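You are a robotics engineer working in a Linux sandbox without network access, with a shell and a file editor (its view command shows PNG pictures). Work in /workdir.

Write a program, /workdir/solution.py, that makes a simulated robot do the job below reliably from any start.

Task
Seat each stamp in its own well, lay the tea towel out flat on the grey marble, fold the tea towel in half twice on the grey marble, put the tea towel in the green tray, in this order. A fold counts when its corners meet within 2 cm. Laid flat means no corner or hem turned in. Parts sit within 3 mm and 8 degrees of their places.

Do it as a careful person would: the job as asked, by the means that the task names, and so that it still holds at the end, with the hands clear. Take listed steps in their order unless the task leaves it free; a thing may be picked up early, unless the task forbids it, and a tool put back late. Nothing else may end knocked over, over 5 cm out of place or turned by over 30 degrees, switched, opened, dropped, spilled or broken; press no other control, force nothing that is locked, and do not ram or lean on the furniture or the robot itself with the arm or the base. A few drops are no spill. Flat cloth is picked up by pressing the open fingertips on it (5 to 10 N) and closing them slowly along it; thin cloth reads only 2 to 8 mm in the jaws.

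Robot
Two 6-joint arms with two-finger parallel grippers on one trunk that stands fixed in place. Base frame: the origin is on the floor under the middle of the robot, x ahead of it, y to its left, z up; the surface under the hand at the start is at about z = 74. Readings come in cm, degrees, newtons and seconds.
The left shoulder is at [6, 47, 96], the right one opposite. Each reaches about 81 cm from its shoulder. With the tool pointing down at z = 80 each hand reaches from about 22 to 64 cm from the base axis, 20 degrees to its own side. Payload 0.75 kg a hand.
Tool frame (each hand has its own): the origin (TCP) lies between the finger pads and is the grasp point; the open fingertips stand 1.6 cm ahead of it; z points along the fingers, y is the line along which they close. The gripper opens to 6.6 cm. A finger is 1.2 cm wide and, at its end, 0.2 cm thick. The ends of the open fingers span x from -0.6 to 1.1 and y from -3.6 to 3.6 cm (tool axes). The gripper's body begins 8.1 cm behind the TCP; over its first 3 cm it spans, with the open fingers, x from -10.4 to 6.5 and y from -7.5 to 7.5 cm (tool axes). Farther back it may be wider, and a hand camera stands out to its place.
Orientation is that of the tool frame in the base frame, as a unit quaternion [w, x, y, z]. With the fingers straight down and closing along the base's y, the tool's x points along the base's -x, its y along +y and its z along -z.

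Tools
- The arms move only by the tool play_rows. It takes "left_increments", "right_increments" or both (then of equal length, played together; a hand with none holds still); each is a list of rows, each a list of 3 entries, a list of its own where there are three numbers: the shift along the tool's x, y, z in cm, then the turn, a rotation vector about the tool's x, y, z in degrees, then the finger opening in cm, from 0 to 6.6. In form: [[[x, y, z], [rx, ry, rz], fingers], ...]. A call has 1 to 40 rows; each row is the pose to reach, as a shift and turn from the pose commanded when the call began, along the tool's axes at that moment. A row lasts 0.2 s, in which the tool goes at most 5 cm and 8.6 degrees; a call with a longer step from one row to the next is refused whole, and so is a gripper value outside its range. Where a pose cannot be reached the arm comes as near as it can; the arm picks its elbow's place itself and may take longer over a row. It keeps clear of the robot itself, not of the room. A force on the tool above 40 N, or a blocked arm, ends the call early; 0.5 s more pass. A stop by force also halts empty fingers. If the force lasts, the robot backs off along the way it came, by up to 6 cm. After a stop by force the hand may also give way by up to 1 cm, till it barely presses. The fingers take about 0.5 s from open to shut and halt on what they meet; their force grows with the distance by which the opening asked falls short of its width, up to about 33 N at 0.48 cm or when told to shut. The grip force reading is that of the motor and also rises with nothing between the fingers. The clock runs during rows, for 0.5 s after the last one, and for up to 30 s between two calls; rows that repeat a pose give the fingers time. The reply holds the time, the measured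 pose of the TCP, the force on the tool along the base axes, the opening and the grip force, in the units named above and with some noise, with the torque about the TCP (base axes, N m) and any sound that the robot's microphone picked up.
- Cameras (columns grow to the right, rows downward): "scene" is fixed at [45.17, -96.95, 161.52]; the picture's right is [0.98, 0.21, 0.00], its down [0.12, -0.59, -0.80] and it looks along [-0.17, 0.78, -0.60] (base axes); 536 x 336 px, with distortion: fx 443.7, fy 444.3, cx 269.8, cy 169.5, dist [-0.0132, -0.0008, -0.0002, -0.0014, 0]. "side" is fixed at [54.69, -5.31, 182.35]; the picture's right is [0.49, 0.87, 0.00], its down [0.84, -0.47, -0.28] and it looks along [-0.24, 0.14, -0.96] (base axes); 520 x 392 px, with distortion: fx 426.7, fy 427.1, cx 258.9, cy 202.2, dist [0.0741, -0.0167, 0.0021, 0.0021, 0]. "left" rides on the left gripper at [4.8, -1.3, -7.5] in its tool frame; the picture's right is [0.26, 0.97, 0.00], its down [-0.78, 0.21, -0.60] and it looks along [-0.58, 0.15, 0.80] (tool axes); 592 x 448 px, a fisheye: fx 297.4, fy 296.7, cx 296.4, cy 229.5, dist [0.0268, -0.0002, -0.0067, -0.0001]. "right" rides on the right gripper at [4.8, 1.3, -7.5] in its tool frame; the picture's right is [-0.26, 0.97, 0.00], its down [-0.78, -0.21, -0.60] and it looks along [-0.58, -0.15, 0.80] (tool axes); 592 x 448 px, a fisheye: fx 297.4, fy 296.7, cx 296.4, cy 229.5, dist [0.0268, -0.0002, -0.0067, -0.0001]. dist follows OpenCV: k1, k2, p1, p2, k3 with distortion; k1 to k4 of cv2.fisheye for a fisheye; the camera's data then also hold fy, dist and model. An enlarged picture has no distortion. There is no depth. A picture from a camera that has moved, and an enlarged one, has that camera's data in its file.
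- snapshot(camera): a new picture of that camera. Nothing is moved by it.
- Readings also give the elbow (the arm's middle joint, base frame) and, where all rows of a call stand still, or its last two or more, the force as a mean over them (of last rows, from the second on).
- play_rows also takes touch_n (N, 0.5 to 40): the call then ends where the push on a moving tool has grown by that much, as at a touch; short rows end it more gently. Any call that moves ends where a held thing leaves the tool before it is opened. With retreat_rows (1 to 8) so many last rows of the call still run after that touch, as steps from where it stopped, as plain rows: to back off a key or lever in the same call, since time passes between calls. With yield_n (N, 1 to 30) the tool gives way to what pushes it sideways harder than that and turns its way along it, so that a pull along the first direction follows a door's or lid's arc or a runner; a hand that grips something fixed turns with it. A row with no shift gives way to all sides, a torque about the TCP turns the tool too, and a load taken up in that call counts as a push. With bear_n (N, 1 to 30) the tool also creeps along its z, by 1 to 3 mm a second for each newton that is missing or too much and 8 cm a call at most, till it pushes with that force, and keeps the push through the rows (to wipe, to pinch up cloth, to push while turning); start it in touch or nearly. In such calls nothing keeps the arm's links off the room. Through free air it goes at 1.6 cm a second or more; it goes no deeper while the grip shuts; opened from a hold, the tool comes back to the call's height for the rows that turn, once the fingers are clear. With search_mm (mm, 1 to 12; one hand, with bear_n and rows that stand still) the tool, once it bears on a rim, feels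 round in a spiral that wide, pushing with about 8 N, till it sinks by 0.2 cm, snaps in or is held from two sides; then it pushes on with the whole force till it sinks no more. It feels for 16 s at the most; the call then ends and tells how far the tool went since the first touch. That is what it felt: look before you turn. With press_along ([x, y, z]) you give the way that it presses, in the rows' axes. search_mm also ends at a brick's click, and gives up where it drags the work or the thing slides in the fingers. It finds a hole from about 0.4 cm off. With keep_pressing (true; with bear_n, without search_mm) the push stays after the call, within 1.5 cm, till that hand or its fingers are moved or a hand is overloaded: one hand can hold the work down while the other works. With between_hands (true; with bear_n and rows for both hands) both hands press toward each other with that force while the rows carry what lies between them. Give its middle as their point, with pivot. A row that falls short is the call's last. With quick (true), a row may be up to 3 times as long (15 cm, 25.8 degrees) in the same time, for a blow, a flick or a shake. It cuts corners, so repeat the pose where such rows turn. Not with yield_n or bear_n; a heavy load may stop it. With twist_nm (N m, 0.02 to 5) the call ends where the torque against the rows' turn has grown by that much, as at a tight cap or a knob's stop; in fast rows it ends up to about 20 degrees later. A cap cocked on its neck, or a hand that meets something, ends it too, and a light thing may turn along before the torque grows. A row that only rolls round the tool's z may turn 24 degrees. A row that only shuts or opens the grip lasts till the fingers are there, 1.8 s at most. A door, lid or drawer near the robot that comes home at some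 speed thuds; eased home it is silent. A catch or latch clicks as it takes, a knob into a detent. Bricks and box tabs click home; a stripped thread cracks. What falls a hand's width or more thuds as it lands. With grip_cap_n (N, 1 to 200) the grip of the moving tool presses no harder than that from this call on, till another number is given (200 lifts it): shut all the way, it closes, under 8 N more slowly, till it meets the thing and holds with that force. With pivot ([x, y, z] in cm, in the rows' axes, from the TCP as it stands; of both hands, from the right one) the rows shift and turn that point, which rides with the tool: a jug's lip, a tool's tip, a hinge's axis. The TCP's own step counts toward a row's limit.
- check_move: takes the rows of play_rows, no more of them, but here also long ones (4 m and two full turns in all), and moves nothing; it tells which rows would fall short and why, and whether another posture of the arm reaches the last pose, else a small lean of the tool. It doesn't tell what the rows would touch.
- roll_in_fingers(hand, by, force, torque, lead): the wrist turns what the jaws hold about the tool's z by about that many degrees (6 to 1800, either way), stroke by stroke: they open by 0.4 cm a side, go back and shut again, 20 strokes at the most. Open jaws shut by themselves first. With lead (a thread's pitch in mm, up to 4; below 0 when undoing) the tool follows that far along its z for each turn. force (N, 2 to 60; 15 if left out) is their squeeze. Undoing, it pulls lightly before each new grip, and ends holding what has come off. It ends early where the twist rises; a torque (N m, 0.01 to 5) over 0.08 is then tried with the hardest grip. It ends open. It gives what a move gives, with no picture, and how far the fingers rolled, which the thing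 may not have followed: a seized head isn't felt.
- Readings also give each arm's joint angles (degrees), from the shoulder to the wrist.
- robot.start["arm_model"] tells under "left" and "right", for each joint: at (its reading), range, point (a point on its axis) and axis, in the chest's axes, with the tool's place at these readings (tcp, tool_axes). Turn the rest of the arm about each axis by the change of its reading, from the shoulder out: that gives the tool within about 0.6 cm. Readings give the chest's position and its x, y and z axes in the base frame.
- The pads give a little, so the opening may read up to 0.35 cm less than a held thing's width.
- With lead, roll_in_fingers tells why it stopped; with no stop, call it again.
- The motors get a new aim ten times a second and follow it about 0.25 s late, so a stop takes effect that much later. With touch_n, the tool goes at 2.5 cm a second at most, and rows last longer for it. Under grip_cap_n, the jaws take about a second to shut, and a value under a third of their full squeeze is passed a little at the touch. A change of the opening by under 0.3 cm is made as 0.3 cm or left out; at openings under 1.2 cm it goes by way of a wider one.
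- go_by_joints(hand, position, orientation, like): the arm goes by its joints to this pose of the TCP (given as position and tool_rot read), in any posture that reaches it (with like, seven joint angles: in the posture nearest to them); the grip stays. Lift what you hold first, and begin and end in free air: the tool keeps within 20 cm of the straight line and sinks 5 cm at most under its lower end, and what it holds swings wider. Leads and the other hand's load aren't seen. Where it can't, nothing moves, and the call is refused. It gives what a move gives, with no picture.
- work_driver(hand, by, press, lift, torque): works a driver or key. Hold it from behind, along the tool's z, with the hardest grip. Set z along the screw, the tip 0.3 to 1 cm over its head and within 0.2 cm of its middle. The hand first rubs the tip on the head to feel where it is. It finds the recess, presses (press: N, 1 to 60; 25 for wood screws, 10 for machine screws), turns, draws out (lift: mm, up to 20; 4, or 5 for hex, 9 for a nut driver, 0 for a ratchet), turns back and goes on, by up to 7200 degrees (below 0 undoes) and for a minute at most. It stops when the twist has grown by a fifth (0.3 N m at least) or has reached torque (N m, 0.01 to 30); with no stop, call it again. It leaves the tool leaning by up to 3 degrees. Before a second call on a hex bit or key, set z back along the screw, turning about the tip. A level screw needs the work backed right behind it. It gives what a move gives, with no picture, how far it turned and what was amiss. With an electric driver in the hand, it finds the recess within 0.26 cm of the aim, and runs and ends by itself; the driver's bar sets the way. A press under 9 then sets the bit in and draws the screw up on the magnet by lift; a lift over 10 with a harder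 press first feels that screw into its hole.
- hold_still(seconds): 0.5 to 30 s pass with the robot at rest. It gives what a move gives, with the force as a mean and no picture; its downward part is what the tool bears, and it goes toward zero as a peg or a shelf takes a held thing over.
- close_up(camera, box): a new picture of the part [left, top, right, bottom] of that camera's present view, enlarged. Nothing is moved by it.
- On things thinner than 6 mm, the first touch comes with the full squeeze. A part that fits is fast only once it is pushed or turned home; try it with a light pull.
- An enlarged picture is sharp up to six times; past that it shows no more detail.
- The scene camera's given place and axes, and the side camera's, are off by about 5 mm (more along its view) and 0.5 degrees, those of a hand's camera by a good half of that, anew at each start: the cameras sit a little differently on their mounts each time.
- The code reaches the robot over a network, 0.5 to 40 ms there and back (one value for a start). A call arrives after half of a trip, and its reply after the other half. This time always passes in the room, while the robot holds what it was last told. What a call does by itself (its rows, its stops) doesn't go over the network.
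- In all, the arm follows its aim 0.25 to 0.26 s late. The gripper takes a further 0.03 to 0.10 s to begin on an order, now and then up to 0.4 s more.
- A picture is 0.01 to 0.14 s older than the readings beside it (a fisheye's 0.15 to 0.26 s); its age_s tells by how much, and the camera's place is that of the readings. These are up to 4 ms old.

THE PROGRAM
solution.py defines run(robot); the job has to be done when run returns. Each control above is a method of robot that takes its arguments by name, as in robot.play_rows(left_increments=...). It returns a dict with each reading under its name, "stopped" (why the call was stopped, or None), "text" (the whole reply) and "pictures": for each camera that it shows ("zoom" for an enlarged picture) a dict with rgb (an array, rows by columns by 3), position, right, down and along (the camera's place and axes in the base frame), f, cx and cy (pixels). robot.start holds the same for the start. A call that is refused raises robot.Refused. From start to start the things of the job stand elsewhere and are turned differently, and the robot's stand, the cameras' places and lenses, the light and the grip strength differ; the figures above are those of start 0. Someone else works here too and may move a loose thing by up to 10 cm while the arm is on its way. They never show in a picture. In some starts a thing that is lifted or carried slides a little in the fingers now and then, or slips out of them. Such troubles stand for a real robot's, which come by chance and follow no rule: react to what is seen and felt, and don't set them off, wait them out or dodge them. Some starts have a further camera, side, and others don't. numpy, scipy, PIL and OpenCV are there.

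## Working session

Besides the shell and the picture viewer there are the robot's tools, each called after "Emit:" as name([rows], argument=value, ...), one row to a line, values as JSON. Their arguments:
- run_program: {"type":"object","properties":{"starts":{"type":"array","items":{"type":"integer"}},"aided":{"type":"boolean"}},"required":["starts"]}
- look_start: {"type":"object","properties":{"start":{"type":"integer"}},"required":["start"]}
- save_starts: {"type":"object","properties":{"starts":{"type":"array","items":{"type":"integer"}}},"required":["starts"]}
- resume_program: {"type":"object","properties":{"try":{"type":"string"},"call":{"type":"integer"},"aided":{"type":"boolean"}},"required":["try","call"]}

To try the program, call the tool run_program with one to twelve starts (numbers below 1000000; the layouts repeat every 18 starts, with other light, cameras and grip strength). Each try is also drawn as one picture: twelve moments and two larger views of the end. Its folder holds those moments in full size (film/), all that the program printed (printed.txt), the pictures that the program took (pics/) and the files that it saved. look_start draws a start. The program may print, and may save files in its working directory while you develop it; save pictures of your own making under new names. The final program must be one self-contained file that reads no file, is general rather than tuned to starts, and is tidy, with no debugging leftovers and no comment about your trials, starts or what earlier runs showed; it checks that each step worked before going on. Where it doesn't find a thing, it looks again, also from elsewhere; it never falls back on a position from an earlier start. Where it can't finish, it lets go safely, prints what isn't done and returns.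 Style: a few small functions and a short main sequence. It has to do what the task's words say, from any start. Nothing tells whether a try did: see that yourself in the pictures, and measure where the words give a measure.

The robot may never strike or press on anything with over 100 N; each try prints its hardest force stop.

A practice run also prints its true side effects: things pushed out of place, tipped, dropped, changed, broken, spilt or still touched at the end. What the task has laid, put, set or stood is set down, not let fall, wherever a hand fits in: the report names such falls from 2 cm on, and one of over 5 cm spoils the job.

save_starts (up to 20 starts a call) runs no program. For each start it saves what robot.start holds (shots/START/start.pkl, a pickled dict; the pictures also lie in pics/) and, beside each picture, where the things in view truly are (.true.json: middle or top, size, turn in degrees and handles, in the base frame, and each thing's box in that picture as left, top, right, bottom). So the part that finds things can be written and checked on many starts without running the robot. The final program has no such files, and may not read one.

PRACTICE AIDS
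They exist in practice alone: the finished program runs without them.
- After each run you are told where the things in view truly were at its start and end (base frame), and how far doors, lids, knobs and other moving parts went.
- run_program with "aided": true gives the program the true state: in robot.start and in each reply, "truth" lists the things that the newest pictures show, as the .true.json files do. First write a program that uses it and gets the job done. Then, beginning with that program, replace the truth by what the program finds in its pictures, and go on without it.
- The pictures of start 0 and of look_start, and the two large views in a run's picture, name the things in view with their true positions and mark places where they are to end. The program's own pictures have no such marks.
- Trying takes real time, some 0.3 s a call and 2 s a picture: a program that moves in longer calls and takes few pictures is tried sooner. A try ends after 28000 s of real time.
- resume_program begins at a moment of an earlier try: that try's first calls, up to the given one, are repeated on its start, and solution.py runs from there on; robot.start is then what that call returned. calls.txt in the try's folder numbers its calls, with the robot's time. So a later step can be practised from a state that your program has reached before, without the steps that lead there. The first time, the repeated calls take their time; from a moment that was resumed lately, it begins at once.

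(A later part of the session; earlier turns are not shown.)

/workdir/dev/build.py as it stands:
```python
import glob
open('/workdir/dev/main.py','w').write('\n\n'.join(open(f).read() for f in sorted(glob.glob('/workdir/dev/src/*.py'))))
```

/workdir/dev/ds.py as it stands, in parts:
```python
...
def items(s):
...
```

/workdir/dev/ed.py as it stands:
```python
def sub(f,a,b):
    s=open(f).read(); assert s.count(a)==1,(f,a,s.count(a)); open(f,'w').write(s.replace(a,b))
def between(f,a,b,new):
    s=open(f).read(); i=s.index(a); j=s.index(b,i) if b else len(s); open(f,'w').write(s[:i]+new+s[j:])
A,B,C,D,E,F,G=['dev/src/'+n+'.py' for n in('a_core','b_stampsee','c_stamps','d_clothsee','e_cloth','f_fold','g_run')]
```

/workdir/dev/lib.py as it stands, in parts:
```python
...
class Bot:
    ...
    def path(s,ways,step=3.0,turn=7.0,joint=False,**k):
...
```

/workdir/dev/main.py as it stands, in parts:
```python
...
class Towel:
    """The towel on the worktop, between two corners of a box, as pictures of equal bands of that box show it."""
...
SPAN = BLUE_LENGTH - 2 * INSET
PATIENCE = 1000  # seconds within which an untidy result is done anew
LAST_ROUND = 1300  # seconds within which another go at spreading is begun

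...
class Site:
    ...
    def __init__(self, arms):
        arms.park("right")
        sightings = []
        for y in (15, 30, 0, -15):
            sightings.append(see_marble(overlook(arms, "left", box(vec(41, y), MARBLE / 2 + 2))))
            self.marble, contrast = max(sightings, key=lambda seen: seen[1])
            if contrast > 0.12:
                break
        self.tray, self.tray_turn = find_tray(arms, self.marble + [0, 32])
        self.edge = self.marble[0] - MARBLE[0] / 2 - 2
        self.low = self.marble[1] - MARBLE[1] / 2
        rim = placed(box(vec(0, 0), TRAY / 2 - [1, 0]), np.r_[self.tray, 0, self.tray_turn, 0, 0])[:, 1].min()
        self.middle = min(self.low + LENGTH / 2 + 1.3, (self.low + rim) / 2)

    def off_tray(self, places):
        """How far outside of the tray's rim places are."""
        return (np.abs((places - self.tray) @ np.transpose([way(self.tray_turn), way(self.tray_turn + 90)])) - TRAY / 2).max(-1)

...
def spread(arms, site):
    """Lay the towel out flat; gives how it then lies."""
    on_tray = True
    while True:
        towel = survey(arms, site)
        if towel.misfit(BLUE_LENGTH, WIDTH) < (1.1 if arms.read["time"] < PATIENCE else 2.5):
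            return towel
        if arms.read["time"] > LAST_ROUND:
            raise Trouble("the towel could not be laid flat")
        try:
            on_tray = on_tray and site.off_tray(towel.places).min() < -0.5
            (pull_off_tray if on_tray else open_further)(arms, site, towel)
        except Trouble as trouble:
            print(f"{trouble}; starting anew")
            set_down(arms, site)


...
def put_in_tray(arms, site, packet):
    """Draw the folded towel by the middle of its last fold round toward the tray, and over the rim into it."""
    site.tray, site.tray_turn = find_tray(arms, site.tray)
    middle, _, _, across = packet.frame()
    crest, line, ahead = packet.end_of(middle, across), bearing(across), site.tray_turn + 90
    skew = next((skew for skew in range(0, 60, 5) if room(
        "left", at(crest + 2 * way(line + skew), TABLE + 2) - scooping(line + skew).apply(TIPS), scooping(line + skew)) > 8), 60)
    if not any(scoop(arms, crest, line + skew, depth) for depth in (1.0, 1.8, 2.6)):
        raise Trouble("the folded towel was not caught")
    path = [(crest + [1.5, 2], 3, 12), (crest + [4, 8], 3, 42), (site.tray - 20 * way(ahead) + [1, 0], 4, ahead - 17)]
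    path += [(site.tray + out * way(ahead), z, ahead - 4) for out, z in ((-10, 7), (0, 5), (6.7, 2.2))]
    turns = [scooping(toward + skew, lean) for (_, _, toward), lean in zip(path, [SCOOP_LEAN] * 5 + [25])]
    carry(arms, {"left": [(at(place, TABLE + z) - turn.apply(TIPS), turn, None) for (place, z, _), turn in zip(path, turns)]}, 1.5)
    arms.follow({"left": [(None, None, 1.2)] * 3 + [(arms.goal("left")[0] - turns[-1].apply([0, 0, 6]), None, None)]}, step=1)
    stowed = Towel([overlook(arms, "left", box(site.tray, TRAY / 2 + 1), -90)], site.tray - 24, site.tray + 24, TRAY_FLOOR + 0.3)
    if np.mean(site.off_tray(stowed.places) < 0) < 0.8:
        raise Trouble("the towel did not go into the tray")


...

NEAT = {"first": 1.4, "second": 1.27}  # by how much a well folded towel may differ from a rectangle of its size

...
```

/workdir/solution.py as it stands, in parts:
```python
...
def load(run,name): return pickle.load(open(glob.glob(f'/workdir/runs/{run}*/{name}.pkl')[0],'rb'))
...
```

```bash
cd /workdir; python3 - <<'E'
import json,glob
seen={}
for f in sorted(glob.glob('/workdir/shots/*/pics/*.true.json')):
    s=int(f.split('/')[3]); d=json.load(open(f))
    for t in d['things']: seen.setdefault(s%18,{}).setdefault(t['name'],t)
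print(list(seen[0]))
for k in sorted(seen):
    print(k,[(n,t.get('centre') or t.get('top'),t.get('size'),t.get('yaw')) for n,t in seen[k].items() if 'holder' in n or 'marble' in n or 'rack' in n or 'block' in n])
E
cat > /tmp/e.py <<'E'
import sys; sys.path.insert(0,'dev')
from ed import *
sub(E,'''    on_tray = True
    while True:
        towel = survey''','''    while True:
        towel = survey''')
sub(E,'''            on_tray = on_tray and site.off_tray(towel.places).min() < -0.5
            (pull_off_tray if on_tray else open_further)(arms, site, towel)''','''            site.towel_in_tray &= site.off_tray(towel.places).min() < -0.5
            (pull_off_tray if site.towel_in_tray else open_further)(arms, site, towel)''')
sub(E,'''(self.low + rim) / 2)
''','''(self.low + rim) / 2)
        self.towel_in_tray = True  # until it is seen clear of the rim
''')
sub(F,'''    stowed = Towel(''','''    site.towel_in_tray = True
    stowed = Towel(''')
sub(G,'"second": 1.27','"second": 1.17')
sub(E,'PATIENCE = 1000','PATIENCE = 950')
sub(E,'LAST_ROUND = 1300','LAST_ROUND = 1250')
E
python3 /tmp/e.py && python3 dev/build.py && cp dev/main.py solution.py && python3 -c "import solution" && wc solution.py && grep -n -i -E "open\(|truth|pickle|debug|start [0-9]|trial" solution.py; sed -n 1,200p solution.py
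```

```text
['round biscuit stamp', 'square biscuit stamp', 'six-sided biscuit stamp', 'oval biscuit stamp', 'three-sided biscuit stamp', 'diamond biscuit stamp', 'oblong biscuit stamp', 'tea towel', 'grey marble', 'towel tray', 'drying board', 'stamp holder', 'skinning box front clip', 'green tray', 'skinning box lid', 'skinning box right clip', 'skinning box left clip']
0 [('grey marble', [41.0, 15.0, 74.0], [50.0, 38.0], -90.0), ('stamp holder', [50.8, -21.5, 75.8], [20.8, 11.6, 1.7], -90.0)]
1 [('grey marble', [41.0, 25.0, 74.0], [50.0, 38.0], -90.0), ('stamp holder', [50.8, -11.5, 75.8], [20.8, 11.6, 1.7], -90.0)]
2 [('grey marble', [41.0, 25.0, 74.0], [50.0, 38.0], -90.0), ('stamp holder', [50.8, -11.5, 75.8], [20.8, 11.6, 1.7], -90.0)]
3 [('grey marble', [41.0, 15.0, 74.0], [50.0, 38.0], -90.0), ('stamp holder', [50.8, -21.5, 75.8], [20.8, 11.6, 1.7], -90.0)]
4 [('grey marble', [41.0, 15.0, 74.0], [50.0, 38.0], -90.0), ('stamp holder', [50.8, -21.5, 75.8], [20.8, 11.6, 1.7], -90.0)]
5 [('stamp holder', [50.8, -21.5, 75.8], [20.8, 11.6, 1.7], -90.0), ('grey marble', [41.0, 15.0, 74.0], [50.0, 38.0], -90.0)]
6 [('grey marble', [41.0, 15.0, 74.0], [50.0, 38.0], -90.0), ('stamp holder', [50.8, -21.5, 75.8], [20.8, 11.6, 1.7], -90.0)]
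7 [('grey marble', [41.0, 15.0, 74.0], [50.0, 38.0], -90.0), ('stamp holder', [50.8, -21.5, 75.8], [20.8, 11.6, 1.7], -90.0)]
8 [('grey marble', [41.0, 5.0, 74.0], [50.0, 38.0], -90.0), ('stamp holder', [50.8, -31.5, 75.8], [20.8, 11.6, 1.7], -90.0)]
9 [('grey marble', [41.0, 15.0, 74.0], [50.0, 38.0], -90.0), ('stamp holder', [50.8, -21.5, 75.8], [20.8, 11.6, 1.7], -90.0)]
10 [('grey marble', [41.0, 15.0, 74.0], [50.0, 38.0], -90.0), ('stamp holder', [50.8, -21.5, 75.8], [20.8, 11.6, 1.7], -90.0)]
11 [('grey marble', [41.0, 15.0, 74.0], [50.0, 38.0], -90.0), ('stamp holder', [50.8, -21.5, 75.8], [20.8, 11.6, 1.7], -90.0)]
12 [('grey marble', [41.0, 15.0, 74.0], [50.0, 38.0], -90.0), ('stamp holder', [50.8, -21.5, 75.8], [20.8, 11.6, 1.7], -90.0)]
13 [('grey marble', [41.0, 15.0, 74.0], [50.0, 38.0], -90.0), ('stamp holder', [50.8, -21.5, 75.8], [20.8, 11.6, 1.7], -90.0)]
14 [('grey marble', [41.0, 15.0, 74.0], [50.0, 38.0], -90.0), ('stamp holder', [50.8, -21.5, 75.8], [20.8, 11.6, 1.7], -90.0)]
15 [('grey marble', [41.0, 15.0, 74.0], [50.0, 38.0], -90.0), ('stamp holder', [50.8, -21.5, 75.8], [20.8, 11.6, 1.7], -90.0)]
16 [('grey marble', [41.0, 15.0, 74.0], [50.0, 38.0], -90.0), ('stamp holder', [50.8, -21.5, 75.8], [20.8, 11.6, 1.7], -90.0)]
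17 [('grey marble', [41.0, 15.0, 74.0], [50.0, 38.0], -90.0), ('stamp holder', [50.8, -21.5, 75.8], [20.8, 11.6, 1.7], -90.0)]
 1708 11255 85941 solution.py
1064:    def is_open(self, spot):
1214:    return (spot, turn) if turn is not None and site.is_open(spot) else None
"""Seat the biscuit stamps, then spread, fold and put away the tea towel.

Lengths are in cm, angles in degrees, and places in the robot's base frame.
"""
import itertools
from collections import namedtuple

import cv2
import numpy as np
from scipy import ndimage
from scipy.optimize import least_squares, minimize
from scipy.spatial.transform import Rotation as Rot

TABLE = 74.0
HANDS = ("left", "right")
OTHER = {"left": "right", "right": "left"}
SIGN = {"left": -1, "right": 1}
SHOULDER = {"left": np.array([6.0, 47, 96]), "right": np.array([6.0, -47, 96])}
UPPER_ARM, FOREARM, HAND, CRANK = 30.58, 30.0, 19.97, 11.25
LIMITS = np.array([[-175, 175], [-104, 70], [CRANK + 26, 178], [-175, 175], [-105, 126], [-175, 175]])
FINGERTIP = 1.65
OPEN = 6.6


class Trouble(Exception):
    """A step did not work out."""


# ---------------------------------------------------------------- geometry

def vec(*values):
    return np.array(values, float)


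def unit(v):
    return np.asarray(v, float) / max(np.linalg.norm(v), 1e-9)


def norm(v):
    return np.linalg.norm(v, axis=-1)


def wrap(angle, period=360):
    return (angle + period / 2) % period - period / 2


def bearing(v):
    return np.degrees(np.arctan2(v[1], v[0]))


def way(angle):
    return vec(np.cos(np.radians(angle)), np.sin(np.radians(angle)))


def at(point, z):
    return vec(point[0], point[1], z)


def rz(angle):
    return Rot.from_rotvec([0, 0, np.radians(angle)])


def ry(angle):
    return Rot.from_rotvec([0, np.radians(angle), 0])


def tool(yaw, lean=0, toward=None):
    """Fingers down with the camera looking along yaw, then tipped by lean to point toward a bearing."""
    toward = yaw if toward is None else toward
    return rz(toward) * ry(-lean) * rz(yaw - toward) * ry(180)


def heading(hand, point):
    return bearing(np.asarray(point)[:2] - SHOULDER[hand][:2])


def forward(hand, q):
    """Pose of the tool for six joint angles."""
    s = SIGN[hand]
    base = rz(s * q[0])
    fore = base * ry(q[1] + q[2])
    turn = fore * rz(s * q[3]) * ry(q[4]) * rz(s * q[5])
    elbow = SHOULDER[hand] + (base * ry(q[1] + CRANK)).apply([0, 0, UPPER_ARM])
    return elbow + fore.apply([0, 0, FOREARM]) + turn.apply([0, 0, HAND]), turn


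def inverse(hand, point, turn, near=None):
    """Joint angles for a pose of the tool, with the wrist as near to a given posture as it can be."""
    s = SIGN[hand]
    wrist = point - turn.apply([0, 0, HAND]) - SHOULDER[hand]
    span, swing = norm(wrist), bearing(wrist)
    tip = np.degrees(np.arctan2(norm(wrist[:2]), wrist[2]))
    inner, outer = (np.degrees(np.arccos(np.clip((a * a + span * span - b * b) / (2 * a * span), -1, 1)))
                    for a, b in ((UPPER_ARM, FOREARM), (FOREARM, UPPER_ARM)))
    rest = (rz(swing) * ry(tip + outer)).inv() * turn
    along = rest.apply([0, 0, 1])
    roll, bend = bearing(along), np.degrees(np.arccos(np.clip(along[2], -1, 1)))
    postures = []
    for r, b in ((roll, bend), (wrap(roll + 180), -bend)):
        spin = bearing(((rz(r) * ry(b)).inv() * rest).apply([1, 0, 0]))
        postures.append(vec(s * swing, tip - inner - CRANK, inner + outer + CRANK, s * r, b, s * spin))
    return min(postures, key=lambda q: abs(q[3]) if near is None else np.abs(q - near)[3:].sum())


def room(hand, point, turn):
    """How many degrees the tightest joint has left at this pose."""
    q = inverse(hand, point, turn)
    return min((q - LIMITS[:, 0]).min(), (LIMITS[:, 1] - q).min())


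def upright(hand, point, yaw=None, least=0, toward=None):
    """The most upright turn of the tool with which the hand reaches the point; it leans from the shoulder unless told otherwise."""
    toward = heading(hand, point) if toward is None else toward
    turns = [tool(toward if yaw is None else yaw, lean, toward) for lean in np.arange(least, 120, 2)]
    return next((turn for turn in turns if room(hand, point, turn) >= 5), turns[0])


def droop(q, sense):
    """How far short of their commands friction and weight leave joints that last moved in this sense."""
    levers = np.sin(np.radians([q[1] + CRANK, q[1] + q[2], q[1] + q[2] + q[4]]))
    rising = vec(-0.16, 0.7 * levers[0] - 0.2, -0.15, -0.06, -0.15, -0.22)
    falling = vec(0.16, 0.25 + levers @ [1.65, 1.2, 0.3], 0.75, 0.06, 0.3, 0.22)
    return (rising + falling + sense * (rising - falling)) / 2


# ---------------------------------------------------------------- the robot

class Arms:
    """The robot, driven by the true poses of its tools rather than by the motors' readings."""

    def __init__(self, robot):
        self.robot, self.read = robot, dict(robot.start)
        self.error = {h: np.zeros(12) for h in HANDS}
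        self.grip = {h: OPEN for h in HANDS}
        self.sense = {h: np.zeros(6) for h in HANDS}
        self.sent, self.aim, self.moving = {}, {}, False
        for hand in HANDS:
            self.forget_aim(hand)

    def motor_pose(self, hand):
        w, x, y, z = self.read[hand + "_tool_rot"]
        return vec(*self.read[hand + "_position"]), Rot.from_quat([x, y, z, w])

    def motor_joints(self, hand):
        return inverse(hand, *self.motor_pose(hand), np.delete(self.read[hand + "_joint angles"], 2))

    def joints(self, hand):
        return self.motor_joints(hand) + self.error[hand][:6]

    def pose(self, hand):
        return forward(hand, self.joints(hand))

    def goal(self, hand):
        return forward(hand, self.aim[hand])

    def gap(self, hand):
        return self.read[hand + "_finger_gap"]

    def forget_aim(self, hand):
        """The robot has dropped its command for the place where the hand now is."""
        self.sent[hand], self.aim[hand] = self.motor_joints(hand), self.joints(hand)

    def recover_aim(self, hand):
        """Tell the robot's present command from where the hand hangs after a move through free air."""
        self.aim[hand] = self.joints(hand)
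        self.sent[hand] = self.motor_joints(hand) - droop(self.aim[hand], self.sense[hand])

    def call(self, control, **arguments):
        reply = getattr(self.robot, control)(**arguments)
        self.read.update(reply)
        self.moving = control != "hold_still"
        return reply

    def wait(self, seconds=0.5):
        self.call("hold_still", seconds=seconds)

    def command(self, hand, q, before):
        """Motor angles that bring the joints from before to q."""
        change = q - before
        self.sense[hand] = np.where(np.abs(change) > 0.02, np.sign(change), self.sense[hand])
        return q - self.error[hand][:6] - droop(q, self.sense[hand])

    def send(self, rows, **options):
        """Play rows of motor angles and opening. False if the robot stopped early."""
        table = {h: np.vstack([np.r_[self.sent[h], self.grip[h]], rows[h]]) for h in rows}
        parts, pace = 1, 3 if options.get("quick") else 1
        for hand, t in table.items():
            poses = [forward(hand, q) for q in t]
            steps = [max(norm(b[0] - a[0]) / 4.4, np.degrees((a[1].inv() * b[1]).magnitude()) / 7.6) for a, b in zip(poses, poses[1:])]
            parts = np.maximum(parts, np.maximum(steps, np.abs(np.diff(t, axis=0)).max(1) / 15) / pace)
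        ticks = np.r_[0, np.cumsum(np.ceil(parts))]
        for first in np.arange(0, ticks[-1], 40):
            now = np.arange(first + 1, min(first + 40, ticks[-1]) + 1)
            increments = {}
            for hand, t in table.items():
                origin, axes = forward(hand, self.sent[hand])
                increments[hand + "_increments"] = played = []
                for row in np.transpose([np.interp(now, ticks, column) for column in t.T]):
                    point, turn = forward(hand, row)
                    played.append([axes.inv().apply(point - origin).tolist(),
```

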